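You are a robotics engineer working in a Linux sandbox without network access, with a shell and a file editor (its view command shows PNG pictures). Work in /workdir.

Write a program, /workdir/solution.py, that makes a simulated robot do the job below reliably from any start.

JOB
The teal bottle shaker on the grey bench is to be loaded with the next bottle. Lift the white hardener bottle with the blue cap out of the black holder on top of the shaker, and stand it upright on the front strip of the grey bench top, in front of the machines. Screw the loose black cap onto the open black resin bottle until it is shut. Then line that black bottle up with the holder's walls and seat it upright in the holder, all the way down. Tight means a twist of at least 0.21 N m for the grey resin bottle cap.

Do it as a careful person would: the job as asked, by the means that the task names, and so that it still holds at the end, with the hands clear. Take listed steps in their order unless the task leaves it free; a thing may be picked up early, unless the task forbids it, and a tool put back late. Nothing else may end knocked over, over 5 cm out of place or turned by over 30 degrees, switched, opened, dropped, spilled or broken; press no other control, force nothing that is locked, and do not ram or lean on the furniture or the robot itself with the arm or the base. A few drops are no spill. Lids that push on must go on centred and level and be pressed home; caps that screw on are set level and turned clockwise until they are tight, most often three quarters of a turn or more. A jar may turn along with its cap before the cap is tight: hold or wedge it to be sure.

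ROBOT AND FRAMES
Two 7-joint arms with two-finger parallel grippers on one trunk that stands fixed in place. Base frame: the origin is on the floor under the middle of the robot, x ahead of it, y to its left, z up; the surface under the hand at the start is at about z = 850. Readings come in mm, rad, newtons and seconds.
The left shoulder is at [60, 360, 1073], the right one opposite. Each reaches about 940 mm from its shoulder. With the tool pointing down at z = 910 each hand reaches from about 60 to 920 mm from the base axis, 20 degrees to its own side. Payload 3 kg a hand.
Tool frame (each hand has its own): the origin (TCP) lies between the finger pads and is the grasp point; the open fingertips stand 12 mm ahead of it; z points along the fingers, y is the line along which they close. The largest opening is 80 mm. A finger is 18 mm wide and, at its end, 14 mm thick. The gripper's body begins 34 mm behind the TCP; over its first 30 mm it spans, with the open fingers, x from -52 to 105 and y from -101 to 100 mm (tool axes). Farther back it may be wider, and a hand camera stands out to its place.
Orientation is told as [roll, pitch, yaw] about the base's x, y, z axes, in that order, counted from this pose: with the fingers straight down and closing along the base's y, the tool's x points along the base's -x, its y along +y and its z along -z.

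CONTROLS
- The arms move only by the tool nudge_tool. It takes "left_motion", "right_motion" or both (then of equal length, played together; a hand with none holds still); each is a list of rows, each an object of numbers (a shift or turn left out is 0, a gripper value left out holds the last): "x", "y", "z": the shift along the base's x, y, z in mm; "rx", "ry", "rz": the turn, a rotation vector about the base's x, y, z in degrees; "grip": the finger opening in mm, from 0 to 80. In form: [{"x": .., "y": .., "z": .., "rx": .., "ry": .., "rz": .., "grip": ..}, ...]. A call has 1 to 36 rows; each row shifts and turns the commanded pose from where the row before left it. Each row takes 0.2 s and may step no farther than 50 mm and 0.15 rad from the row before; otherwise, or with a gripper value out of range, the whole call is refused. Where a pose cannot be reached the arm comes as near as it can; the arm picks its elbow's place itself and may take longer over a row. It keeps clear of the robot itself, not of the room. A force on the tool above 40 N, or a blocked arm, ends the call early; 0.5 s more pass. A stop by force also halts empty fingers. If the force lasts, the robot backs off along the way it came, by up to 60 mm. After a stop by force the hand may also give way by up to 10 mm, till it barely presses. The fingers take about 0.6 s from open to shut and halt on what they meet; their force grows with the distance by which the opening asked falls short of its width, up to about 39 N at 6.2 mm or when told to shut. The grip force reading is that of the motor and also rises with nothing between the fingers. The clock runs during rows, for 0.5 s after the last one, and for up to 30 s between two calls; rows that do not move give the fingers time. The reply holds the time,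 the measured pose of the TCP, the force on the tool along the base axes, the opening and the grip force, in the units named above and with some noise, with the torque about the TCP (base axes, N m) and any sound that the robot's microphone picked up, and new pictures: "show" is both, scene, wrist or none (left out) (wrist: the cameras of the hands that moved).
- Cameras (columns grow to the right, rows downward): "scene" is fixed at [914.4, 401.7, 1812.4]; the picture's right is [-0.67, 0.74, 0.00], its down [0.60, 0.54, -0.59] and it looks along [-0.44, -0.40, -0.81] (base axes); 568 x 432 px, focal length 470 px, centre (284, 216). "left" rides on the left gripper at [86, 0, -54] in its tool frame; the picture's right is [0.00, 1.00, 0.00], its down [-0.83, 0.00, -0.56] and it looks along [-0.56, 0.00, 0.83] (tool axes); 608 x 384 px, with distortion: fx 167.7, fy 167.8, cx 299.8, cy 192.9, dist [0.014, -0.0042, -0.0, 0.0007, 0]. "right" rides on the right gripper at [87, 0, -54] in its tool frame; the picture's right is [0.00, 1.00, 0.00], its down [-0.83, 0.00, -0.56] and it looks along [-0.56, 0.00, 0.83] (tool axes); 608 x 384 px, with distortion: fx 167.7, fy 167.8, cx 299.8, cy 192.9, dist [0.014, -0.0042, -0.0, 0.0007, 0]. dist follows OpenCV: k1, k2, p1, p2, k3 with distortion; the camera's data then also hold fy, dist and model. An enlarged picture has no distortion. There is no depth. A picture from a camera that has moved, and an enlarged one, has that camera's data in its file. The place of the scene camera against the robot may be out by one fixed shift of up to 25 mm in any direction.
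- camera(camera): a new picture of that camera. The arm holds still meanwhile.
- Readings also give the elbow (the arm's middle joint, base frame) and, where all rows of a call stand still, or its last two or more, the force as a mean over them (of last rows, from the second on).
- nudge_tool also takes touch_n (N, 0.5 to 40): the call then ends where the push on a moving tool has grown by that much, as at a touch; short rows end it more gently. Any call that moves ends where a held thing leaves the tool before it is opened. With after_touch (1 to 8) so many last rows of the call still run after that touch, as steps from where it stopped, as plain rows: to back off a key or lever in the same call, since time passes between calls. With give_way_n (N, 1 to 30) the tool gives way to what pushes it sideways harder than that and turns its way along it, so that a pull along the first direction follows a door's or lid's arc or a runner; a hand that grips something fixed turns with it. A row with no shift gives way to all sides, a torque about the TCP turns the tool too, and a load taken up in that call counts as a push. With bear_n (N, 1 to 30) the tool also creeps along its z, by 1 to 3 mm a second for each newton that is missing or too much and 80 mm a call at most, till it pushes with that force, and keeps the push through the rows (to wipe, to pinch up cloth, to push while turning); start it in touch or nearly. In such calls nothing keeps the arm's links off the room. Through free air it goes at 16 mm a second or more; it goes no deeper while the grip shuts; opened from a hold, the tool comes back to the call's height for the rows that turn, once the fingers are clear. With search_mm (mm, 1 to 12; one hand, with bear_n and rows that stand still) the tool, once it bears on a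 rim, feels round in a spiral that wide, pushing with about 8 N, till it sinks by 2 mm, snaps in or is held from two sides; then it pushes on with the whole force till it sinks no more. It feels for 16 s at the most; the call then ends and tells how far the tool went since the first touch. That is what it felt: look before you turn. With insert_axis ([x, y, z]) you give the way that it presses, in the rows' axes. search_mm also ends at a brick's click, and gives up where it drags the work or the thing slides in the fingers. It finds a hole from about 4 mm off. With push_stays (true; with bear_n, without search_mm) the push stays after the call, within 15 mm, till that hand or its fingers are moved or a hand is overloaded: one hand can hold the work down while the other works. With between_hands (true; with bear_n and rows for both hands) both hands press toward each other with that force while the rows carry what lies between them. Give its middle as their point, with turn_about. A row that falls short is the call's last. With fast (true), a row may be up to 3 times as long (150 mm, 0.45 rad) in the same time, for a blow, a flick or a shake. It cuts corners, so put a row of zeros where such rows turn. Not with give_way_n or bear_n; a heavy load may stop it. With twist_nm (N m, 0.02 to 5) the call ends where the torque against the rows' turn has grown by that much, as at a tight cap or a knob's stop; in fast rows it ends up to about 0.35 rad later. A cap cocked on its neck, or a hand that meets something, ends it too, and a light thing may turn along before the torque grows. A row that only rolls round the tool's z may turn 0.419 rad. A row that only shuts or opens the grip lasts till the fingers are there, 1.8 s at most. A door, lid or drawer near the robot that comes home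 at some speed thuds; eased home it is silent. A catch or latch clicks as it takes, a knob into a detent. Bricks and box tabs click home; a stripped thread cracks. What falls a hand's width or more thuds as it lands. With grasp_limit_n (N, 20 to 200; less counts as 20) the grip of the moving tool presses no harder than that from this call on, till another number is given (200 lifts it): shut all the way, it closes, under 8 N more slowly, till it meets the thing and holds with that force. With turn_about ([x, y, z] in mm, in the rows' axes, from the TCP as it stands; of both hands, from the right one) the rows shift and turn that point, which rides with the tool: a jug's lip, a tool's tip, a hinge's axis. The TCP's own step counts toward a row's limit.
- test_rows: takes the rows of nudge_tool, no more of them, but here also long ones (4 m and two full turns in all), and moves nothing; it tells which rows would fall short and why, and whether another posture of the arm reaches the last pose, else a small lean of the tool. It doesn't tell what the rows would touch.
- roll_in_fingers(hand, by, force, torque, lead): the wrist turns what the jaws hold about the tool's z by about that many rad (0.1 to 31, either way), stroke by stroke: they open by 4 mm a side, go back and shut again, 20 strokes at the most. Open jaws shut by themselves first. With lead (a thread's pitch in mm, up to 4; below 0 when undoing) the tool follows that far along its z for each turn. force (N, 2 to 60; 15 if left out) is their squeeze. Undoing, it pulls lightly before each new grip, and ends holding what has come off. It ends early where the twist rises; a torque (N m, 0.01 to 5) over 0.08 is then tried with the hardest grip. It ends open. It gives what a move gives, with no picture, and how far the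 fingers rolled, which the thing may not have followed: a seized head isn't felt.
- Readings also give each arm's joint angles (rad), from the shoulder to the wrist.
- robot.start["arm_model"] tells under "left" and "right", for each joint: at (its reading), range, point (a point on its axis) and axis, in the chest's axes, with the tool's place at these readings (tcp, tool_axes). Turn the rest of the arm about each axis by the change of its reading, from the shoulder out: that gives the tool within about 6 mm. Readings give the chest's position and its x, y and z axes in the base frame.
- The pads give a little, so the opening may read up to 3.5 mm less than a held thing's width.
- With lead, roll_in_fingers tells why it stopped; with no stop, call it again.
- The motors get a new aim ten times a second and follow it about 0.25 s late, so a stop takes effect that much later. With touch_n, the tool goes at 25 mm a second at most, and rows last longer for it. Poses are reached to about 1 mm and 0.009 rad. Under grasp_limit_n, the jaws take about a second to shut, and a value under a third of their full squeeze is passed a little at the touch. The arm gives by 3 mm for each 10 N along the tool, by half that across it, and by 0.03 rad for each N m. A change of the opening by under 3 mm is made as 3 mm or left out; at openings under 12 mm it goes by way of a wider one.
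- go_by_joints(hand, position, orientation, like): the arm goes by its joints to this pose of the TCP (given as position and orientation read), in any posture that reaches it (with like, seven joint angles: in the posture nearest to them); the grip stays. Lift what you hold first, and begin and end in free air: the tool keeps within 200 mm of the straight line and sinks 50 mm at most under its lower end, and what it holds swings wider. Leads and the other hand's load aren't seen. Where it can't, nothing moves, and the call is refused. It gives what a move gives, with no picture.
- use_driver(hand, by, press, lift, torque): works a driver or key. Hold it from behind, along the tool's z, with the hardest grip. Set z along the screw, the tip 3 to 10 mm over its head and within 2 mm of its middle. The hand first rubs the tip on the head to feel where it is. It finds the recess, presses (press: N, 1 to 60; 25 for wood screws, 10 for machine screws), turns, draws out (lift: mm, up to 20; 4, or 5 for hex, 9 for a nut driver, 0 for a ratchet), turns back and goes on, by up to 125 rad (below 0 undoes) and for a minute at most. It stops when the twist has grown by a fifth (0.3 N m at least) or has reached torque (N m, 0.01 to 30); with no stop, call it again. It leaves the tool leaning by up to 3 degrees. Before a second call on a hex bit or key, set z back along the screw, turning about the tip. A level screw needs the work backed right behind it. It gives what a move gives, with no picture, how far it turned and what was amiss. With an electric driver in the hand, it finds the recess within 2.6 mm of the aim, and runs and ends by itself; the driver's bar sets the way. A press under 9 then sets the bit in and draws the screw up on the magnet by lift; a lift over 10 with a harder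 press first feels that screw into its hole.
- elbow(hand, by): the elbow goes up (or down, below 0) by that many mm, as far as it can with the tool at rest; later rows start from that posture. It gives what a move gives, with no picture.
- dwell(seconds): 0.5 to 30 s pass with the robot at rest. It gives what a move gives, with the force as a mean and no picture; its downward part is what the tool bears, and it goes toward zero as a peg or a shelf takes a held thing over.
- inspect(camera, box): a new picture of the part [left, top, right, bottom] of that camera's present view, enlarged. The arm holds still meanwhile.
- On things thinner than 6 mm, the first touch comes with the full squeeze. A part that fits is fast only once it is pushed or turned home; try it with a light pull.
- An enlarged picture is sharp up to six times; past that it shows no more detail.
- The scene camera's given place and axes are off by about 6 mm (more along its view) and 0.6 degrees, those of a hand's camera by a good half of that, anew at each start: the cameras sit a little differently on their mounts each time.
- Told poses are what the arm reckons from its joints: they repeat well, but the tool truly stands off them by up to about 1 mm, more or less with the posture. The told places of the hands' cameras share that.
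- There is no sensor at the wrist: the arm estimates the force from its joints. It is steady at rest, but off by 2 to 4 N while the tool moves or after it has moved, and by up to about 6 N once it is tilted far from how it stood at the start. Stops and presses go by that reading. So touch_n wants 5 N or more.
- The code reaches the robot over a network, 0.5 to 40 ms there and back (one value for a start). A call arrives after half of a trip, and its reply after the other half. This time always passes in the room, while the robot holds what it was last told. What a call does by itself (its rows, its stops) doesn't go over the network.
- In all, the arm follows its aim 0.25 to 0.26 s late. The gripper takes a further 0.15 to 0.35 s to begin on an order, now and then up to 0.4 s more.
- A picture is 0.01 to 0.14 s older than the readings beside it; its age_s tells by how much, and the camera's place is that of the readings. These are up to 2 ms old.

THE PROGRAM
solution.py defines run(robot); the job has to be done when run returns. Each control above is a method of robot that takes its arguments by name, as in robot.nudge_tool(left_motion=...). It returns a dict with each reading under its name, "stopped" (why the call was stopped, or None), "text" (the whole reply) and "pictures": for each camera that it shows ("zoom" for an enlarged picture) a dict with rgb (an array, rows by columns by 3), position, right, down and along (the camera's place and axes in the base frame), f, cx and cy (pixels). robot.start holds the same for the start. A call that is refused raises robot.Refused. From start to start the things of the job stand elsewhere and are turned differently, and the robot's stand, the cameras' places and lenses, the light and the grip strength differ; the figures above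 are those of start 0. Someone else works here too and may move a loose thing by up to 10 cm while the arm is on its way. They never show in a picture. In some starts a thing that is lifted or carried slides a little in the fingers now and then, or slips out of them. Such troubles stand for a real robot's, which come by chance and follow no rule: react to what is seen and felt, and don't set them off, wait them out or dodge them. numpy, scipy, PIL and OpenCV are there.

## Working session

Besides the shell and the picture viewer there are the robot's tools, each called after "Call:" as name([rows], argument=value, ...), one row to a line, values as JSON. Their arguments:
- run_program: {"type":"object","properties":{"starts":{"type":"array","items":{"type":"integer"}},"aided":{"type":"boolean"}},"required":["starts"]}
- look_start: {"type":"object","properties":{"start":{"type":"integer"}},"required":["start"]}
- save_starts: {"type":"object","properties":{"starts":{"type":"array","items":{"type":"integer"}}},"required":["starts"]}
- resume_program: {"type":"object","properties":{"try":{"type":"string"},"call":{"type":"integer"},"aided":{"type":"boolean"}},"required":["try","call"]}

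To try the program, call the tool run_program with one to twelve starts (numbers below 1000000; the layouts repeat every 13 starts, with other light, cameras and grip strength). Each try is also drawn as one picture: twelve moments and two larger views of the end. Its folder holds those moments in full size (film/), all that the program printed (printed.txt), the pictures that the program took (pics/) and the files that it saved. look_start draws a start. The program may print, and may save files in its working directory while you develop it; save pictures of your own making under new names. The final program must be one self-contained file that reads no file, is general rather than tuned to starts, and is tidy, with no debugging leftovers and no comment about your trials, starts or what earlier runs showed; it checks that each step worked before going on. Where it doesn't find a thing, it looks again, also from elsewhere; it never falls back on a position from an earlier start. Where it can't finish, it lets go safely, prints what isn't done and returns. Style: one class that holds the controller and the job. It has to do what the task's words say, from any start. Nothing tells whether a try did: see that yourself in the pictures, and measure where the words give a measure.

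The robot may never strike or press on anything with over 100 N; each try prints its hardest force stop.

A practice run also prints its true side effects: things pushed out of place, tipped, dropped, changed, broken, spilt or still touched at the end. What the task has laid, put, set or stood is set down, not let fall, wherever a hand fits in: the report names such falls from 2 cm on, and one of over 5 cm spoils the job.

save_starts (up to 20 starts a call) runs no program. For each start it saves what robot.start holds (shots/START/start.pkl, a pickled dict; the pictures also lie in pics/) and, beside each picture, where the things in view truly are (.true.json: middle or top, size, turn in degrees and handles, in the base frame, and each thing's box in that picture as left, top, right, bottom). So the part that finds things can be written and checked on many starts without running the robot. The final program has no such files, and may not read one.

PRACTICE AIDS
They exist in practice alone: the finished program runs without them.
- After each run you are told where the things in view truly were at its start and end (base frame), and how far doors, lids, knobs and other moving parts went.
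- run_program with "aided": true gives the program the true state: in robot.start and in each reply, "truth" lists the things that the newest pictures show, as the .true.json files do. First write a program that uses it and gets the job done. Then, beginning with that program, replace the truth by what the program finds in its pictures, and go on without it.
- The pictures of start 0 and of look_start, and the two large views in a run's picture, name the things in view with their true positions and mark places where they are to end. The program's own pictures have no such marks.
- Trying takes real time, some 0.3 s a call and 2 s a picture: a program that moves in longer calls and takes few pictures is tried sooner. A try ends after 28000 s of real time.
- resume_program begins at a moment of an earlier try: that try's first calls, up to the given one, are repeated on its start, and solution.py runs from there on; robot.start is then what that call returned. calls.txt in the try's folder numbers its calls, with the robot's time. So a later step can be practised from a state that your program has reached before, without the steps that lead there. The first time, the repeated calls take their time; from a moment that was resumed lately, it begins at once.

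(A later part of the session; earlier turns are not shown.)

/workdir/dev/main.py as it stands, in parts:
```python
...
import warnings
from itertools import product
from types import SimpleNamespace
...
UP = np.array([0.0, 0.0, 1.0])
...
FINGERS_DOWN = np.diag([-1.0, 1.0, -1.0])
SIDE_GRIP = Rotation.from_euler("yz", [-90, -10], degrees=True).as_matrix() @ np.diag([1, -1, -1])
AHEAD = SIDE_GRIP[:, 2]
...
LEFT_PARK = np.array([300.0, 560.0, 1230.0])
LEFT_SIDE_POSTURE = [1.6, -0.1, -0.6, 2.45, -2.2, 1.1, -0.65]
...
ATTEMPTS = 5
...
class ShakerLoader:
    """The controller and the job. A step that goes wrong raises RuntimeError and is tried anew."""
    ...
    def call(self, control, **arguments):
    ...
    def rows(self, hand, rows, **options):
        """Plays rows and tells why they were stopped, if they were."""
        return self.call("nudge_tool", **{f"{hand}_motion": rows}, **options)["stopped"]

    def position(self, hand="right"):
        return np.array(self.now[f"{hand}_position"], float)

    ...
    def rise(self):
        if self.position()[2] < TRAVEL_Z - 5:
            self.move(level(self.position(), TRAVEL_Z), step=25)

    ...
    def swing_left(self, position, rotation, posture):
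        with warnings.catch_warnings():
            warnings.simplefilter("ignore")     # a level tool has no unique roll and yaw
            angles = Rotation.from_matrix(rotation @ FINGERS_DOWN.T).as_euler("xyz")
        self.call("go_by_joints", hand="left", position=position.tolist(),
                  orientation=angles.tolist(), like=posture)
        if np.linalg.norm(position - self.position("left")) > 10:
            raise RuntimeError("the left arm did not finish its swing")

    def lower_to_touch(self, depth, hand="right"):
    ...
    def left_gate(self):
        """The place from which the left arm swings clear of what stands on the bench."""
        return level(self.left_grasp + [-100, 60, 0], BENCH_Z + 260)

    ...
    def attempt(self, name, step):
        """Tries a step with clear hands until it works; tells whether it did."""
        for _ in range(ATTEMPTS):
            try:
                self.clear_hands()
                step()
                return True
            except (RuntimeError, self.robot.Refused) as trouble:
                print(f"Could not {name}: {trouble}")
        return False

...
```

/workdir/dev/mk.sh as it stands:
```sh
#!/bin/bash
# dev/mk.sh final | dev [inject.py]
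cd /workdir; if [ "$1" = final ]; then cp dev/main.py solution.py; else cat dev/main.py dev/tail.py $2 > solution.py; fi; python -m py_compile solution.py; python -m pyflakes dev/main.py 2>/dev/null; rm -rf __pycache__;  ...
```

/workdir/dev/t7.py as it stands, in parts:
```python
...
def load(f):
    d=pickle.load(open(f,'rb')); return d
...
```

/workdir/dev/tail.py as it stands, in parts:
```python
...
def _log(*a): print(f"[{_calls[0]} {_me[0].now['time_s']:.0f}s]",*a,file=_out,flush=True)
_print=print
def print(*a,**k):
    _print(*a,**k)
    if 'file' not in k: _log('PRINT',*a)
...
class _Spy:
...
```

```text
truly, parts that move: ultrasonic cleaner lid turns from 0 (shut) to 95 (open) degrees: -0 at the start, -0 to -0 on the way, -0 at the end; bottle shaker holder slides from -8 (shut) to 8 (open) mm: -0 at the start, -0 to -0 on the way, 0 at the end; ultrasonic cleaner power switch turns from -7 (shut) to 7 (open) degrees: -7 at the start, -7 to -7 on the way, -7 at the end; ultrasonic cleaner clean button slides from 0 (shut) to 3 (open) mm: -0 at the start, -0 to -0 on the way, -0 at the end; bottle shaker mix button slides from 0 (shut) to 3 (open) mm: -0 at the start, -0 to -0 on the way, -0 at the end; curing chamber door turns from 0 (shut) to 110 (open) degrees: 0 at the start, 0 to 0 on the way, 0 at the end; vacuum pot power switch turns from -7 (shut) to 7 (open) degrees: -7 at the start, -7 to -7 on the way, -7 at the end; bottle shaker power switch turns from -7 (shut) to 7 (open) degrees: -7 at the start, -7 to -7 on the way, -7 at the end
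The shaker is loaded.

start 307: the program ran to its end; ended at 248 s after 173 calls; force stops 0; side effects: none; picture: runs/017_start307/film.png
truly, at the start (base frame, mm): hardener bottle middle [740.0, -190.0, 1020.0], turned 90.0 degrees; resin bench front edge top [510.0, 360.0, 850.0], turned -90.0 degrees; grey resin bottle middle [532.0, -93.0, 934.0], turned 99.0 degrees; hardener bottle cap middle [740.0, -190.0, 1087.0], turned 90.0 degrees; ultrasonic cleaner lid middle [754.0, 130.0, 1005.0], turned to -0.0 degrees (shut 0.0, open 95.0); bottle shaker holder middle [740.0, -190.0, 960.0], slid to -0.0 (shut -8.0, open 8.0); grey resin bottle cap middle [500.0, -250.0, 860.0], turned 90.0 degrees; bottle shaker mix button middle [645.0, -175.0, 898.0], slid to -0.0 (shut 0.0, open 3.0); bottle shaker power switch middle [645.0, -135.0, 902.0], turned to -7.0 degrees (shut -7.0, open 7.0); bottle shaker plug middle [690.0, -345.0, 882.0], turned 90.0 degrees; stirring stick middle [646.0, -460.0, 920.0], turned 90.0 degrees; ultrasonic cleaner clean button middle [674.0, 155.0, 898.0], slid to -0.0 (shut 0.0, open 3.0); ultrasonic cleaner power switch middle [673.0, 200.0, 902.0], turned to -7.0 degrees (shut -7.0, open 7.0); bottle shaker middle [740.0, -190.0, 892.0], turned -90.0 degrees; sooty hot end middle [520.0, 150.0, 873.0], turned -90.0 degrees; sooty hot end middle [520.0, 80.0, 873.0], turned -90.0 degrees
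truly, at the end (base frame, mm): hardener bottle middle [511.0, 240.0, 924.0], turned 129.0 degrees; resin bench front edge top [510.0, 360.0, 850.0], turned -90.0 degrees; grey resin bottle middle [738.0, -189.0, 1030.0], turned 91.0 degrees; hardener bottle cap middle [511.0, 240.0, 991.0], turned 129.0 degrees; sooty hot end middle [520.0, 150.0, 873.0], turned -90.0 degrees; ultrasonic cleaner lid middle [754.0, 130.0, 1005.0], turned to -0.0 degrees (shut 0.0, open 95.0); sooty hot end middle [520.0, 80.0, 873.0], turned -90.0 degrees; ultrasonic cleaner power switch middle [673.0, 200.0, 902.0], turned to -7.0 degrees (shut -7.0, open 7.0); ultrasonic cleaner clean button middle [674.0, 155.0, 898.0], slid to -0.0 (shut 0.0, open 3.0); curing chamber door middle [662.0, 466.0, 1044.0], turned to 0.0 degrees (shut 0.0, open 110.0); washed resin rabbit middle [514.0, 510.0, 882.0], turned -90.0 degrees; washed resin castle middle [510.0, 410.0, 882.0], turned -90.0 degrees
truly, parts that move: ultrasonic cleaner lid turns from 0 (shut) to 95 (open) degrees: -0 at the start, -0 to -0 on the way, -0 at the end; bottle shaker holder slides from -8 (shut) to 8 (open) mm: -0 at the start, -0 to -0 on the way, -0 at the end; bottle shaker mix button slides from 0 (shut) to 3 (open) mm: -0 at the start, -0 to -0 on the way, -0 at the end; bottle shaker power switch turns from -7 (shut) to 7 (open) degrees: -7 at the start, -7 to -7 on the way, -7 at the end; ultrasonic cleaner clean button slides from 0 (shut) to 3 (open) mm: -0 at the start, -0 to -0 on the way, -0 at the end; ultrasonic cleaner power switch turns from -7 (shut) to 7 (open) degrees: -7 at the start, -7 to -7 on the way, -7 at the end; curing chamber door turns from 0 (shut) to 110 (open) degrees: 0 at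 the start, 0 to 0 on the way, 0 at the end; vacuum pot power switch turns from -7 (shut) to 7 (open) degrees: -7 at the start, -7 to -7 on the way, -7 at the end
Could not screw the cap onto the resin bottle: the black cap slipped out of the fingers
The shaker is loaded.

start 308: the program ran to its end; ended at 217 s after 151 calls; force stops 0; side effects: none; picture: runs/017_start308/film.png
truly, at the start (base frame, mm): hardener bottle middle [740.0, -190.0, 1020.0], turned 90.0 degrees; resin bench front edge top [510.0, 360.0, 850.0], turned -90.0 degrees; grey resin bottle middle [514.0, -119.0, 934.0], turned 30.0 degrees; hardener bottle cap middle [740.0, -190.0, 1087.0], turned 90.0 degrees; ultrasonic cleaner lid middle [754.0, 130.0, 1005.0], turned to -0.0 degrees (shut 0.0, open 95.0); bottle shaker holder middle [740.0, -190.0, 960.0], slid to -0.0 (shut -8.0, open 8.0); sooty hot end middle [520.0, 80.0, 873.0], turned -90.0 degrees; sooty hot end middle [520.0, 150.0, 873.0], turned -90.0 degrees; ultrasonic cleaner clean button middle [674.0, 155.0, 898.0], slid to -0.0 (shut 0.0, open 3.0); ultrasonic cleaner power switch middle [673.0, 200.0, 902.0], turned to -7.0 degrees (shut -7.0, open 7.0); bottle shaker mix button middle [645.0, -175.0, 898.0], slid to -0.0 (shut 0.0, open 3.0); stirring stick middle [646.0, -460.0, 920.0], turned 90.0 degrees; bottle shaker plug middle [690.0, -345.0, 882.0], turned 90.0 degrees; bottle shaker power switch middle [645.0, -135.0, 902.0], turned to -7.0 degrees (shut -7.0, open 7.0); grey resin bottle cap middle [500.0, -250.0, 860.0], turned 90.0 degrees; bottle shaker middle [740.0, -190.0, 892.0], turned -90.0 degrees
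truly, at the end (base frame, mm): hardener bottle middle [510.0, 237.0, 924.0], turned 129.0 degrees; resin bench front edge top [510.0, 360.0, 850.0], turned -90.0 degrees; grey resin bottle middle [742.0, -191.0, 1030.0], turned 0.0 degrees; hardener bottle cap middle [510.0, 237.0, 991.0], turned 129.0 degrees; sooty hot end middle [520.0, 150.0, 873.0], turned -90.0 degrees; ultrasonic cleaner lid middle [754.0, 130.0, 1005.0], turned to -0.0 degrees (shut 0.0, open 95.0); sooty hot end middle [520.0, 80.0, 873.0], turned -90.0 degrees; ultrasonic cleaner power switch middle [673.0, 200.0, 902.0], turned to -7.0 degrees (shut -7.0, open 7.0); ultrasonic cleaner clean button middle [674.0, 155.0, 898.0], slid to -0.0 (shut 0.0, open 3.0); curing chamber door middle [662.0, 466.0, 1044.0], turned to 0.0 degrees (shut 0.0, open 110.0); washed resin rabbit middle [514.0, 510.0, 882.0], turned -90.0 degrees; washed resin castle middle [510.0, 410.0, 882.0], turned -90.0 degrees
truly, parts that move: ultrasonic cleaner lid turns from 0 (shut) to 95 (open) degrees: -0 at the start, -0 to -0 on the way, -0 at the end; bottle shaker holder slides from -8 (shut) to 8 (open) mm: -0 at the start, -0 to -0 on the way, -0 at the end; ultrasonic cleaner clean button slides from 0 (shut) to 3 (open) mm: -0 at the start, -0 to -0 on the way, -0 at the end; ultrasonic cleaner power switch turns from -7 (shut) to 7 (open) degrees: -7 at the start, -7 to -7 on the way, -7 at the end; bottle shaker mix button slides from 0 (shut) to 3 (open) mm: -0 at the start, -0 to -0 on the way, -0 at the end; bottle shaker power switch turns from -7 (shut) to 7 (open) degrees: -7 at the start, -7 to -7 on the way, -7 at the end; curing chamber door turns from 0 (shut) to 110 (open) degrees: 0 at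 the start, 0 to 0 on the way, 0 at the end; vacuum pot power switch turns from -7 (shut) to 7 (open) degrees: -7 at the start, -7 to -7 on the way, -7 at the end
The shaker is loaded.

start 309: the program ran to its end; ended at 211 s after 151 calls; force stops 0; side effects: none; picture: runs/017_start309/film.png
truly, at the start (base frame, mm): hardener bottle middle [840.0, -190.0, 1020.0], turned 90.0 degrees; resin bench front edge top [610.0, 360.0, 850.0], turned -90.0 degrees; grey resin bottle middle [616.0, -84.0, 934.0], turned 171.0 degrees; hardener bottle cap middle [840.0, -190.0, 1087.0], turned 90.0 degrees; sooty hot end middle [620.0, 150.0, 873.0], turned -90.0 degrees; sooty hot end middle [620.0, 80.0, 873.0], turned -90.0 degrees; grey resin bottle cap middle [600.0, -250.0, 860.0], turned 90.0 degrees; ultrasonic cleaner lid middle [854.0, 130.0, 1005.0], turned to -0.0 degrees (shut 0.0, open 95.0); bottle shaker holder middle [840.0, -190.0, 960.0], slid to -0.0 (shut -8.0, open 8.0); bottle shaker mix button middle [745.0, -175.0, 898.0], slid to -0.0 (shut 0.0, open 3.0); bottle shaker power switch middle [745.0, -135.0, 902.0], turned to -7.0 degrees (shut -7.0, open 7.0); ultrasonic cleaner clean button middle [774.0, 155.0, 898.0], slid to -0.0 (shut 0.0, open 3.0); ultrasonic cleaner power switch middle [774.0, 200.0, 902.0], turned to -7.0 degrees (shut -7.0, open 7.0); stirring stick middle [746.0, -460.0, 920.0], turned 90.0 degrees; bottle shaker plug middle [790.0, -345.0, 882.0], turned 90.0 degrees; curing chamber door middle [762.0, 466.0, 1044.0], turned to 0.0 degrees (shut 0.0, open 110.0)
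truly, at the end (base frame, mm): hardener bottle middle [611.0, 239.0, 924.0], turned 125.0 degrees; resin bench front edge top [610.0, 360.0, 850.0], turned -90.0 degrees; grey resin bottle middle [839.0, -191.0, 1030.0], turned -179.0 degrees; bottle shaker holder well top [840.0, -190.0, 946.0], turned -90.0 degrees; hardener bottle cap middle [611.0, 239.0, 991.0], turned 125.0 degrees; sooty hot end middle [620.0, 150.0, 873.0], turned -90.0 degrees; sooty hot end middle [620.0, 80.0, 873.0], turned -90.0 degrees; ultrasonic cleaner lid middle [854.0, 130.0, 1005.0], turned to -0.0 degrees (shut 0.0, open 95.0); ultrasonic cleaner clean button middle [774.0, 155.0, 898.0], slid to -0.0 (shut 0.0, open 3.0); ultrasonic cleaner power switch middle [774.0, 200.0, 902.0], turned to -7.0 degrees (shut -7.0, open 7.0)
truly, parts that move: ultrasonic cleaner lid turns from 0 (shut) to 95 (open) degrees: -0 at the start, -0 to -0 on the way, -0 at the end; bottle shaker holder slides from -8 (shut) to 8 (open) mm: -0 at the start, -0 to -0 on the way, 0 at the end; bottle shaker mix button slides from 0 (shut) to 3 (open) mm: -0 at the start, -0 to -0 on the way, -0 at the end; bottle shaker power switch turns from -7 (shut) to 7 (open) degrees: -7 at the start, -7 to -7 on the way, -7 at the end; ultrasonic cleaner clean button slides from 0 (shut) to 3 (open) mm: -0 at the start, -0 to -0 on the way, -0 at the end; ultrasonic cleaner power switch turns from -7 (shut) to 7 (open) degrees: -7 at the start, -7 to -7 on the way, -7 at the end; curing chamber door turns from 0 (shut) to 110 (open) degrees: 0 at the start, 0 to 0 on the way, 0 at the end; vacuum pot power switch turns from -7 (shut) to 7 (open) degrees: -7 at the start, -7 to -7 on the way, -7 at the end
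The shaker is loaded.

start 310: the program ran to its end; ended at 225 s after 157 calls; force stops 0; side effects: none; picture: runs/017_start310/film.png
truly, at the start (base frame, mm): hardener bottle middle [835.0, -236.0, 1020.0], turned 173.0 degrees; resin bench front edge top [610.0, 310.0, 850.0], turned -90.0 degrees; grey resin bottle middle [608.0, -156.0, 934.0], turned -88.0 degrees; grey resin bottle cap middle [600.0, -300.0, 860.0], turned 90.0 degrees; mixing cup middle [620.0, -580.0, 893.0], turned -110.0 degrees; stirring stick middle [747.0, -510.0, 920.0], turned 90.0 degrees; hardener bottle cap middle [835.0, -236.0, 1087.0], turned 173.0 degrees; ultrasonic cleaner lid middle [854.0, 80.0, 1005.0], turned to -0.0 degrees (shut 0.0, open 95.0); curing chamber door middle [762.0, 416.0, 1044.0], turned to 0.0 degrees (shut 0.0, open 110.0); stirrer pot middle [730.0, -510.0, 890.0], turned 90.0 degrees; bottle shaker plug middle [790.0, -395.0, 882.0], turned 90.0 degrees; bottle shaker mix button middle [745.0, -225.0, 898.0], slid to -0.0 (shut 0.0, open 3.0); ultrasonic cleaner power switch middle [773.0, 150.0, 902.0], turned to -7.0 degrees (shut -7.0, open 7.0); sooty hot end middle [620.0, 100.0, 873.0], turned -90.0 degrees; ultrasonic cleaner clean button middle [774.0, 105.0, 898.0], slid to -0.0 (shut 0.0, open 3.0); mixing cup middle [620.0, -670.0, 893.0], turned -82.0 degrees
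truly, at the end (base frame, mm): hardener bottle middle [612.0, 189.0, 924.0], turned -151.0 degrees; resin bench front edge top [610.0, 310.0, 850.0], turned -90.0 degrees; grey resin bottle middle [838.0, -240.0, 1030.0], turned -88.0 degrees; bottle shaker holder well top [840.0, -240.0, 946.0], turned -90.0 degrees; hardener bottle cap middle [612.0, 189.0, 991.0], turned -151.0 degrees; sooty hot end middle [620.0, 100.0, 873.0], turned -90.0 degrees; sooty hot end middle [620.0, 30.0, 873.0], turned -90.0 degrees; ultrasonic cleaner lid middle [854.0, 80.0, 1005.0], turned to -0.0 degrees (shut 0.0, open 95.0); ultrasonic cleaner power switch middle [773.0, 150.0, 902.0], turned to -7.0 degrees (shut -7.0, open 7.0); ultrasonic cleaner clean button middle [774.0, 105.0, 898.0], slid to -0.0 (shut 0.0, open 3.0); curing chamber door middle [762.0, 416.0, 1044.0], turned to 0.0 degrees (shut 0.0, open 110.0)
truly, parts that move: ultrasonic cleaner lid turns from 0 (shut) to 95 (open) degrees: -0 at the start, -0 to -0 on the way, -0 at the end; curing chamber door turns from 0 (shut) to 110 (open) degrees: 0 at the start, 0 to 0 on the way, 0 at the end; bottle shaker mix button slides from 0 (shut) to 3 (open) mm: -0 at the start, -0 to -0 on the way, -0 at the end; ultrasonic cleaner power switch turns from -7 (shut) to 7 (open) degrees: -7 at the start, -7 to -7 on the way, -7 at the end; ultrasonic cleaner clean button slides from 0 (shut) to 3 (open) mm: -0 at the start, -0 to -0 on the way, -0 at the end; bottle shaker power switch turns from -7 (shut) to 7 (open) degrees: -7 at the start, -7 to -7 on the way, -7 at the end; bottle shaker holder slides from -8 (shut) to 8 (open) mm: -0 at the start, -0 to -0 on the way, -0 at the end; vacuum pot power switch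 turns from -7 (shut) to 7 (open) degrees: -7 at the start, -7 to -7 on the way, -7 at the end
The shaker is loaded.

start 311: the program ran to its end; ended at 217 s after 152 calls; force stops 0; side effects: none; picture: runs/017_start311/film.png
truly, at the start (base frame, mm): hardener bottle middle [790.0, -140.0, 1020.0], turned 90.0 degrees; resin bench front edge top [560.0, 410.0, 850.0], turned -90.0 degrees; grey resin bottle middle [562.0, -35.0, 934.0], turned 48.0 degrees; bottle shaker holder well top [790.0, -140.0, 946.0], turned -90.0 degrees; ultrasonic cleaner lid middle [804.0, 180.0, 1005.0], turned to -0.0 degrees (shut 0.0, open 95.0); ultrasonic cleaner power switch middle [724.0, 250.0, 902.0], turned to -7.0 degrees (shut -7.0, open 7.0); ultrasonic cleaner clean button middle [724.0, 205.0, 898.0], slid to -0.0 (shut 0.0, open 3.0); sooty hot end middle [570.0, 200.0, 873.0], turned -90.0 degrees; sooty hot end middle [570.0, 130.0, 873.0], turned -90.0 degrees; curing chamber door middle [712.0, 516.0, 1044.0], turned to 0.0 degrees (shut 0.0, open 110.0); grey resin bottle cap middle [550.0, -200.0, 860.0], turned 90.0 degrees; hardener bottle cap middle [790.0, -140.0, 1087.0], turned 90.0 degrees; washed resin castle middle [560.0, 460.0, 882.0], turned -90.0 degrees; mixing cup middle [570.0, -480.0, 893.0], turned -110.0 degrees; stirring stick middle [696.0, -410.0, 920.0], turned 90.0 degrees; curing chamber cure button middle [705.0, 512.0, 896.0], slid to -0.0 (shut 0.0, open 3.0)
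truly, at the end (base frame, mm): hardener bottle middle [562.0, 290.0, 924.0], turned 126.0 degrees; resin bench front edge top [560.0, 410.0, 850.0], turned -90.0 degrees; grey resin bottle middle [789.0, -142.0, 1030.0], turned 89.0 degrees; bottle shaker holder well top [790.0, -140.0, 946.0], turned -90.0 degrees; hardener bottle cap middle [562.0, 290.0, 991.0], turned 126.0 degrees; sooty hot end middle [570.0, 130.0, 873.0], turned -90.0 degrees; sooty hot end middle [570.0, 200.0, 873.0], turned -90.0 degrees; ultrasonic cleaner lid middle [804.0, 180.0, 1005.0], turned to -0.0 degrees (shut 0.0, open 95.0); ultrasonic cleaner clean button middle [724.0, 205.0, 898.0], slid to -0.0 (shut 0.0, open 3.0); ultrasonic cleaner power switch middle [724.0, 250.0, 902.0], turned to -7.0 degrees (shut -7.0, open 7.0); washed resin rabbit middle [564.0, 560.0, 882.0], turned -90.0 degrees
truly, parts that move: ultrasonic cleaner lid turns from 0 (shut) to 95 (open) degrees: -0 at the start, -0 to -0 on the way, -0 at the end; ultrasonic cleaner power switch turns from -7 (shut) to 7 (open) degrees: -7 at the start, -7 to -7 on the way, -7 at the end; ultrasonic cleaner clean button slides from 0 (shut) to 3 (open) mm: -0 at the start, -0 to -0 on the way, -0 at the end; curing chamber door turns from 0 (shut) to 110 (open) degrees: 0 at the start, 0 to 0 on the way, 0 at the end; curing chamber cure button slides from 0 (shut) to 3 (open) mm: -0 at the start, -0 to -0 on the way, -0 at the end; bottle shaker mix button slides from 0 (shut) to 3 (open) mm: -0 at the start, -0 to -0 on the way, -0 at the end; bottle shaker power switch turns from -7 (shut) to 7 (open) degrees: -7 at the start, -7 to -7 on the way, -7 at the end; bottle shaker holder slides from -8 (shut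) to 8 (open) mm: -0 at the start, -0 to -0 on the way, 0 at the end
The shaker is loaded.
```

```bash
cd /workdir; python dev/sum.py 017_start304 017_start307 | grep -v '^\s*$' | cut -c1-330
```

```text
017_start304 {worst 0.27 [4, 4]} {spot [560.8 186.3 ] [560.0, 310.0]} <991.6> 
   [85 93s] PRINT Could not screw the cap onto the resin bottle: it found no way there; nothing moved
   (in_hand #20 cap s0.59 e2 t1.2) (in_hand #21 cap s0.58 e2 t1.0) (in_hand #22 cap s0.48 e2 t2.8) (in_hand #23 cap s0.59 e1 t0.2) (in_hand #24 cap s0.70 e3 t4.1) <867.2> <1034.4> <search [-0.1, -1.9, -13.4]> <rolled: 4.643 tight> <twist row 3> {-287.8 73.0} <1109.> LOADED
017_start307 {worst 0.21 [4, 4]} {spot [509.7 237.2 ] [510.0, 360.0]} <991.2> 
   [77 88s] nudge_tool shut_bottle>pick_cap>pick [ 499.9 -248.5  885.9] w 0.0 ['stopped in row 4 (right hand): the held thing left the tool; the commanded pose is now the measured one']
   [77 88s] PRINT Could not screw the cap onto the resin bottle: the black cap slipped out of the fingers
   <1019.9> <rolled: 4.643 tight> <twist row 3> {None 4.0} {3.8258 4.0} <1108.5> LOADED
```

```bash
cd /workdir && grep -n -i 'go_by' runs/017_start304/calls.txt | cut -c1-300; sed -n 78,88p runs/017_start304/calls.txt | cut -c1-200; for r in runs/01[457]*; do echo -n "$r: "; grep -c -i 'no way' $r/printed.txt; done | grep -v ': 0'; ls runs/017_start304/film | head -20; cat dev/kin.py | head -40
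```

```text
87:87 96.1 s go_by_joints
117:117 138.8 s go_by_joints
147:147 213.6 s go_by_joints
78 86.7 s nudge_tool
79 89.8 s nudge_tool
80 91.3 s nudge_tool
81 92.2 s nudge_tool
82 92.2 s camera
83 92.3 s inspect
84 93.3 s nudge_tool
85 94.3 s nudge_tool
86 95.4 s nudge_tool
87 96.1 s go_by_joints
88 97.7 s nudge_tool
runs/017_start304: 1
00_0s.png
01_16s.png
02_28s.png
03_46s.png
04_70s.png
05_87s.png
06_98s.png
07_123s.png
08_149s.png
09_203s.png
10_225s.png
11_261s.png
import sys; sys.path.insert(0,'/workdir/dev')
from base import *
from scipy.optimize import least_squares
st=pickle.load(open('/workdir/shots/0/start.pkl','rb'))
class Kin:
    def __init__(s,h,st=st):
        m=st['arm_model'][h]; s.m={k:np.array(v,float) for k,v in m.items()}; s.c=np.array(st['chest position'])
    def fk(s,q):
        m=s.m; R=np.eye(3); t=np.zeros(3); pts=[]; ax=[]
        for i in range(7):
            pts.append(R@m['point'][i]+t+s.c); ax.append(R@m['axis'][i])
            Ri=Rot.from_rotvec(m['axis'][i]/np.linalg.norm(m['axis'][i])*(q[i]-m['at'][i])).as_matrix()
            t=t+R@(m['point'][i]-Ri@m['point'][i]); R=R@Ri
        return R@m['tcp']+t+s.c, R@m['tool_axes'].T, np.array(pts), np.array(ax)
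    def ik(s,p,R,q0,w=0.02):
        lo,hi=s.m['range'].T
        def f(q):
            P,Q,_,_=s.fk(q)
            return np.r_[(P-p)/100,Rot.from_matrix(Q@R.T).as_rotvec(),w*(q-q0)]
        r=least_squares(f,np.clip(q0,lo+.01,hi-.01),bounds=(lo,hi))
        return r.x,np.linalg.norm(r.fun[:6]),min((r.x-lo).min(),(hi-r.x).min())
if __name__=='__main__':
    np.set_printoptions(precision=2,suppress=True,linewidth=200)
    k=Kin('left'); rng=np.random.default_rng(0); lo,hi=k.m['range'].T
    for yaw in (-15,-35,-55):
      for pitch in (-90,-75):
        R=tool_R(yaw,pitch)@np.diag([-1,-1,1]); out=[]
        for i in range(40):
            q,e,mg=k.ik(np.array([565,-100,915.]),R,rng.uniform(lo,hi),w=0.001)
            if e<0.01: out.append((mg,q))
        out.sort(key=lambda a:-a[0])
        print(yaw,pitch)
        for mg,q in out[:4]:
            _,_,pts,_=k.fk(q); print('  ',round(mg,2),q,'elbow',pts[3].round(),'wrist',pts[4].round())
```

View /workdir/runs/017_start304/film.png

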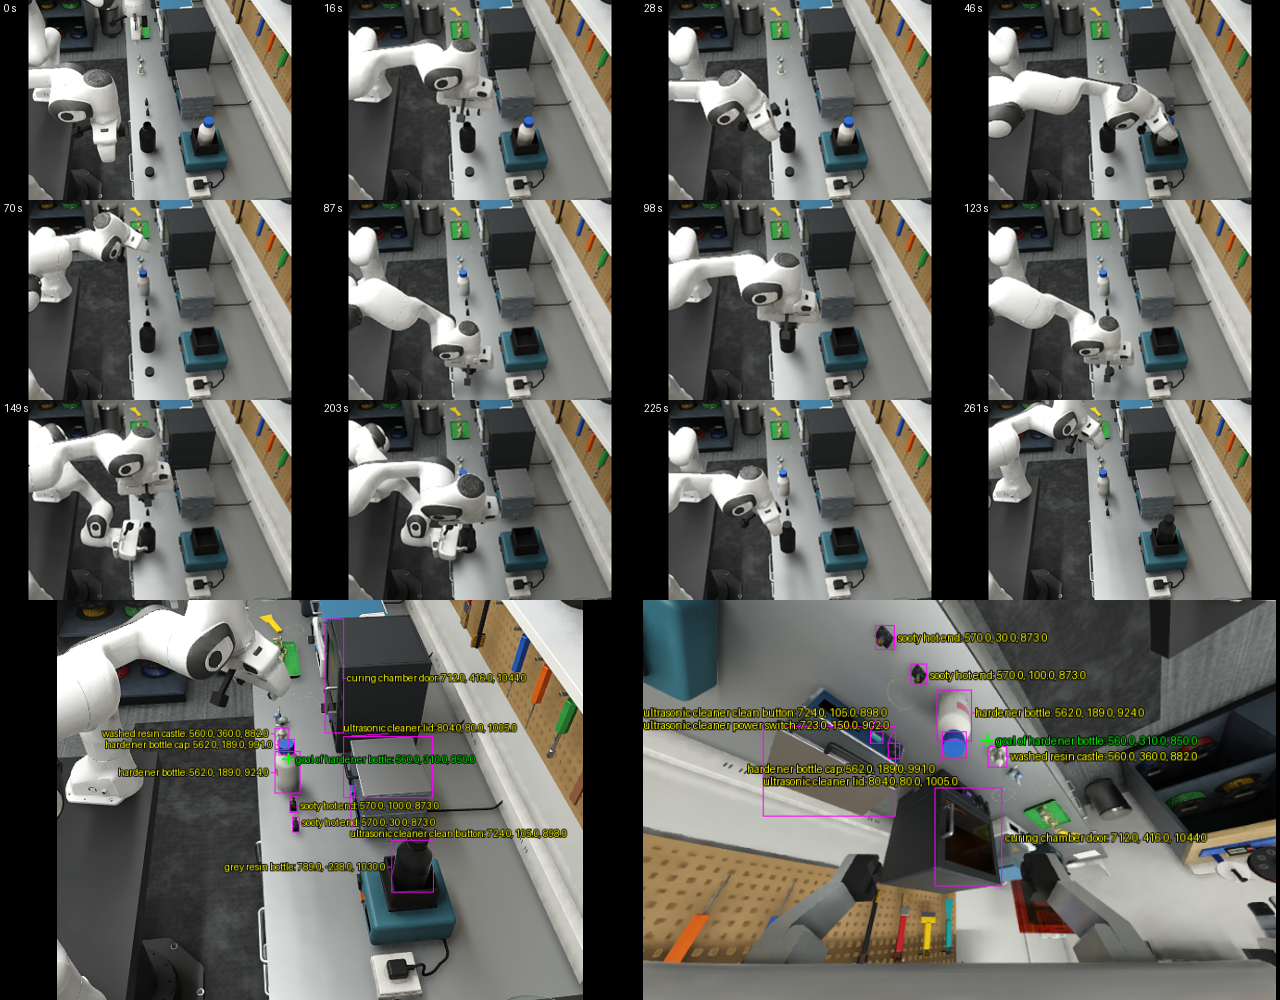

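```bash
cd /workdir && python - <<'E'
import json,glob
t=json.load(open(glob.glob('shots/5/**/*scene*.true.json',recursive=True)[0]))
t=t if isinstance(t,list) else t.get('things',t)
for x in t:
    if 'front edge' in x['name'] or 'well' in x['name']: print(x)
E
grep -n -E 'take_from_side|mount' runs/017_start304/log.txt | cut -c1-220
cat > dev/inj_swing.py <<'E'

def run(robot):
    me=_me[0]=ShakerLoader(_Spy(robot))
    park=list(me.now["left_joint angles"])
    _print('right',me.position(),me.now['right_joint angles'],me.now['right_elbow'],'left',me.position('left'),park)
    me.left_grasp=np.array([554.,-168,850])+60*UP-7*AHEAD
    g=me.left_gate()
    for d in ([0,0,0],[0,0,0],[0,0,0],[1,0,0],[0,1,0],[-1,0,0],[0,-1,0],[0,-30,0],[30,0,0],[0,0,30],[0,-60,0],[-40,0,0],[0,40,0],[0,100,0]):
        try:
            me.swing_left(g+d,SIDE_GRIP,LEFT_SIDE_POSTURE); t=me.now['time_s']
            _print(d,'ok',np.round(me.now['left_joint angles'],2).tolist(),me.now['left_elbow'],t)
            try: me.swing_left(LEFT_PARK,FINGERS_DOWN,park)
            except robot.Refused as e: _print('   back refused',e)
        except robot.Refused as e: _print(d,'refused',e)
E
dev/mk.sh dev dev/inj_swing.py
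```

```text
{'name': 'resin bench front edge', 'top': [560.0, 310.0, 850.0], 'size': [1400.0, 140.0], 'yaw': -90.0}
{'name': 'bottle shaker holder well', 'top': [790.0, -240.0, 946.0], 'size': [84.0, 84.0], 'yaw': -90.0}
11:[33 28s] mount [2.4 1.4 4.5] [0.02, 0.02, 0.24] worst 0.27 [4, 4]
22:[83 92s] fit19 shut_bottle>take_from_side>find>locate resin bottle [ 554.5 -168.4  850.6] d0 [2.5 0.5 0.6] tilt 0.2 sup 0.84 err [-0.  -0.1  0.6] ttilt 0
33:[116 134s] fit28 shut_bottle>take_from_side>find>locate resin bottle [ 554.7 -168.3  850.6] d0 [2.4 0.3 0.6] tilt 0.2 sup 0.81 err [ 0.2 -0.2  0.6] ttilt 0
34:[122 142s] fit29 shut_bottle>take_from_side>confirm>locate resin bottle [ 554.7 -168.2  850.4] d0 [ 0.5 -0.   0.4] tilt 0.2 sup 0.84 err [0.3 0.2 0.4] ttilt 0
40:[139 196s] nudge_tool shut_bottle>screw_cap [ 554.2 -169.5 1016.2] w 39.2 ['stopped in row 3 (right hand): the torque grew by the amount asked; the commanded pose is now the measured one']
937 solution.py
```

Call:
resume_program(try="017_start304", call=84, aided=true)

```text
start 304: the program ran to its end; ended at 180 s after 28 calls; force stops 0; side effects: grey resin/cap is still touched; picture: runs/018_start304/film.png
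truly, at the start (base frame, mm): hardener bottle middle [792.0, -234.0, 1020.0], turned -165.0 degrees; resin bench front edge top [560.0, 310.0, 850.0], turned -90.0 degrees; grey resin bottle middle [554.0, -168.0, 934.0], turned 165.0 degrees; bottle shaker holder well top [790.0, -240.0, 946.0], turned -90.0 degrees; grey resin bottle cap middle [550.0, -300.0, 860.0], turned 90.0 degrees; ultrasonic cleaner lid middle [804.0, 80.0, 1005.0], turned to -0.0 degrees (shut 0.0, open 95.0); curing chamber door middle [712.0, 416.0, 1044.0], turned to 0.0 degrees (shut 0.0, open 110.0); sooty hot end middle [570.0, 100.0, 873.0], turned -90.0 degrees; mixing cup middle [570.0, -580.0, 893.0], turned -110.0 degrees; hardener bottle cap middle [792.0, -234.0, 1087.0], turned -165.0 degrees; ultrasonic cleaner power switch middle [723.0, 150.0, 902.0], turned to -7.0 degrees (shut -7.0, open 7.0); ultrasonic cleaner clean button middle [724.0, 105.0, 898.0], slid to -0.0 (shut 0.0, open 3.0); stirring stick middle [697.0, -510.0, 920.0], turned 90.0 degrees; sooty hot end middle [570.0, 30.0, 873.0], turned -90.0 degrees; bottle shaker mix button middle [695.0, -225.0, 898.0], slid to -0.0 (shut 0.0, open 3.0); stirrer pot middle [680.0, -510.0, 890.0], turned 90.0 degrees
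truly, at the end (base frame, mm): hardener bottle middle [562.0, 189.0, 924.0], turned -127.0 degrees; resin bench front edge top [560.0, 310.0, 850.0], turned -90.0 degrees; grey resin bottle middle [554.0, -168.0, 934.0], turned 165.0 degrees; bottle shaker holder well top [790.0, -240.0, 946.0], turned -90.0 degrees; grey resin bottle cap middle [554.0, -286.0, 1179.0], turned 100.0 degrees; bottle shaker mix button middle [695.0, -225.0, 898.0], slid to -0.0 (shut 0.0, open 3.0); bottle shaker holder middle [790.0, -240.0, 960.0], slid to 0.0 (shut -8.0, open 8.0); bottle shaker power switch middle [695.0, -185.0, 902.0], turned to -7.0 degrees (shut -7.0, open 7.0); bottle shaker plug middle [740.0, -395.0, 882.0], turned 90.0 degrees; stirring stick middle [697.0, -510.0, 920.0], turned 90.0 degrees; bottle shaker middle [790.0, -240.0, 892.0], turned -90.0 degrees; stirrer pot middle [680.0, -510.0, 890.0], turned 90.0 degrees; mixing cup middle [570.0, -580.0, 893.0], turned -110.0 degrees; bottle shaker cord middle [831.0, -365.0, 865.0]; vacuum pot power switch middle [775.0, -545.0, 905.0], turned to -7.0 degrees (shut -7.0, open 7.0)
truly, parts that move: ultrasonic cleaner lid turns from 0 (shut) to 95 (open) degrees: -0 at the start, -0 to -0 on the way, -0 at the end; curing chamber door turns from 0 (shut) to 110 (open) degrees: 0 at the start, 0 to 0 on the way, 0 at the end; ultrasonic cleaner power switch turns from -7 (shut) to 7 (open) degrees: -7 at the start, -7 to -7 on the way, -7 at the end; ultrasonic cleaner clean button slides from 0 (shut) to 3 (open) mm: -0 at the start, -0 to -0 on the way, -0 at the end; bottle shaker mix button slides from 0 (shut) to 3 (open) mm: -0 at the start, -0 to -0 on the way, -0 at the end; bottle shaker power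 switch turns from -7 (shut) to 7 (open) degrees: -7 at the start, -7 to -7 on the way, -7 at the end; bottle shaker holder slides from -8 (shut) to 8 (open) mm: -0 at the start, -0 to -0 on the way, 0 at the end; curing chamber cure button slides from 0 (shut) to 3 (open) mm: -0 at the start, -0 to -0 on the way, -0 at the end
right [ 553.8 -288.2 1184.7] [0.541, -0.243, -0.468, 2.047, 0.244, 1.292, -1.548] [75.1, -393.9, 1397.0] left [ 300.6  559.9 1229.8] [-0.002, -0.876, -0.428, 2.328, -0.325, 1.641, -0.302]
[0, 0, 0] ok [1.48, 0.03, -0.39, 2.32, -2.06, 1.12, -0.68] [98.9, 278.1, 1387.0] 96.6
[0, 0, 0] ok [1.54, 0.03, -0.45, 2.32, -2.05, 1.12, -0.68] [97.9, 277.9, 1387.2] 103.4
[0, 0, 0] ok [1.49, 0.02, -0.4, 2.32, -2.05, 1.12, -0.68] [97.8, 278.8, 1387.0] 110.0
[1, 0, 0] ok [1.49, 0.03, -0.4, 2.32, -2.05, 1.12, -0.68] [99.0, 278.1, 1387.1] 116.5
[0, 1, 0] ok [1.52, 0.03, -0.43, 2.32, -2.05, 1.12, -0.68] [98.1, 279.1, 1386.9] 123.2
   back refused it found no way there; nothing moved
[-1, 0, 0] ok [1.52, 0.03, -0.43, 2.32, -2.05, 1.12, -0.68] [98.1, 279.1, 1386.9] 124.0
[0, -1, 0] ok [1.46, 0.03, -0.36, 2.32, -2.05, 1.12, -0.68] [98.8, 277.2, 1387.0] 130.6
[0, -30, 0] ok [1.61, 0.11, -0.49, 2.23, -2.0, 1.1, -0.7] [95.1, 252.1, 1379.0] 136.9
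[30, 0, 0] ok [1.39, 0.07, -0.36, 2.26, -2.09, 1.06, -0.66] [106.2, 269.0, 1383.0] 143.6
[0, 0, 30] ok [1.52, -0.03, -0.43, 2.31, -2.04, 1.1, -0.75] [96.9, 295.8, 1391.0] 150.1
[0, -60, 0] ok [1.6, 0.19, -0.47, 2.13, -1.95, 1.08, -0.72] [94.1, 227.0, 1370.1] 156.9
[-40, 0, 0] ok [1.55, -0.02, -0.36, 2.38, -2.0, 1.19, -0.7] [91.0, 291.1, 1391.1] 163.8
[0, 40, 0] ok [1.54, -0.08, -0.48, 2.43, -2.11, 1.14, -0.67] [99.0, 313.1, 1394.0] 170.5
[0, 100, 0] ok [1.51, -0.25, -0.52, 2.6, -2.22, 1.16, -0.68] [100.1, 371.9, 1396.9] 177.0
```

```bash
cd /workdir && python - <<'E'
p='dev/main.py'; s=open(p).read()
def rep(a,b):
    global s
    assert s.count(a)==1,(a,s.count(a)); s=s.replace(a,b)
rep('''        self.call("go_by_joints", hand="left", position=position.tolist(),
                  orientation=angles.tolist(), like=posture)
        if np.linalg.norm(position - self.position("left")) > 10:
            raise RuntimeError("the left arm did not finish its swing")
''','''        for _ in range(ATTEMPTS):
            with suppress(self.robot.Refused):  # the arm does not find its way every time
                self.call("go_by_joints", hand="left", position=position.tolist(),
                          orientation=angles.tolist(), like=posture)
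            if np.linalg.norm(position - self.position("left")) < 10:
                return
        raise RuntimeError(f"the left arm did not swing to {np.round(position)}")
''')
rep('from itertools import product','from contextlib import suppress\nfrom itertools import product')
open(p,'w').write(s)
E
cat > dev/inj_drop.py <<'E'

# drops a chosen load some seconds after its lift-off
_inj={}
def INJECT(me,robot,control,k,where):
    if 'rng' not in _inj:
        rng=_inj['rng']=np.random.default_rng(int(abs(sum(robot.start['right_position'])*1000+sum(robot.start['left_position'])*77)))
        _inj['who']=WHO[rng.integers(len(WHO))]; _inj['t']=rng.uniform(*WHEN); _log('INJ plan',_inj['who'],_inj['t'])
    if _inj.get('done'):
        if STOP and control!='dwell' and me.load is None and _inj['done']==1:
            robot.dwell(seconds=4); me.now.update(robot.nudge_tool(right_motion=[{'grip':80}])); _inj['done']=2
            me.rise(); r=robot.camera(camera='scene'); r2=robot.camera(camera='right')
            for t in r['truth']+r2['truth']:
                if t['name'] in('grey resin bottle','hardener bottle'): _print('AFTER',t['name'],t['centre'],'tilt',t.get('tilt'))
            raise KeyboardInterrupt
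        return
    if me.load is None or control!='nudge_tool' or 'right_motion' not in k or me.load is not getattr(me,_inj['who']): return
    t0=_inj.setdefault('t0',me.now['time_s']); rows=k['right_motion']
    n=int((_inj['t']-(me.now['time_s']-t0))/0.2)
    if n<len(rows):
        k['right_motion']=rows[:max(n,0)]+[{'grip':50},{},{},{'grip':0},{},{}]; k.pop('touch_n',None); _inj['done']=1
        _print('INJ drop',_inj['who'],round(_inj['t'],1),where)
_run0=run
def run(robot):
    try: _run0(robot)
    except KeyboardInterrupt: pass
E
(cat dev/inj_drop.py; echo "WHO=['hardener','bottle']; WHEN=(1.5,7); STOP=True") > /tmp/i.py; dev/mk.sh dev /tmp/i.py
```

```text
953 solution.py
```

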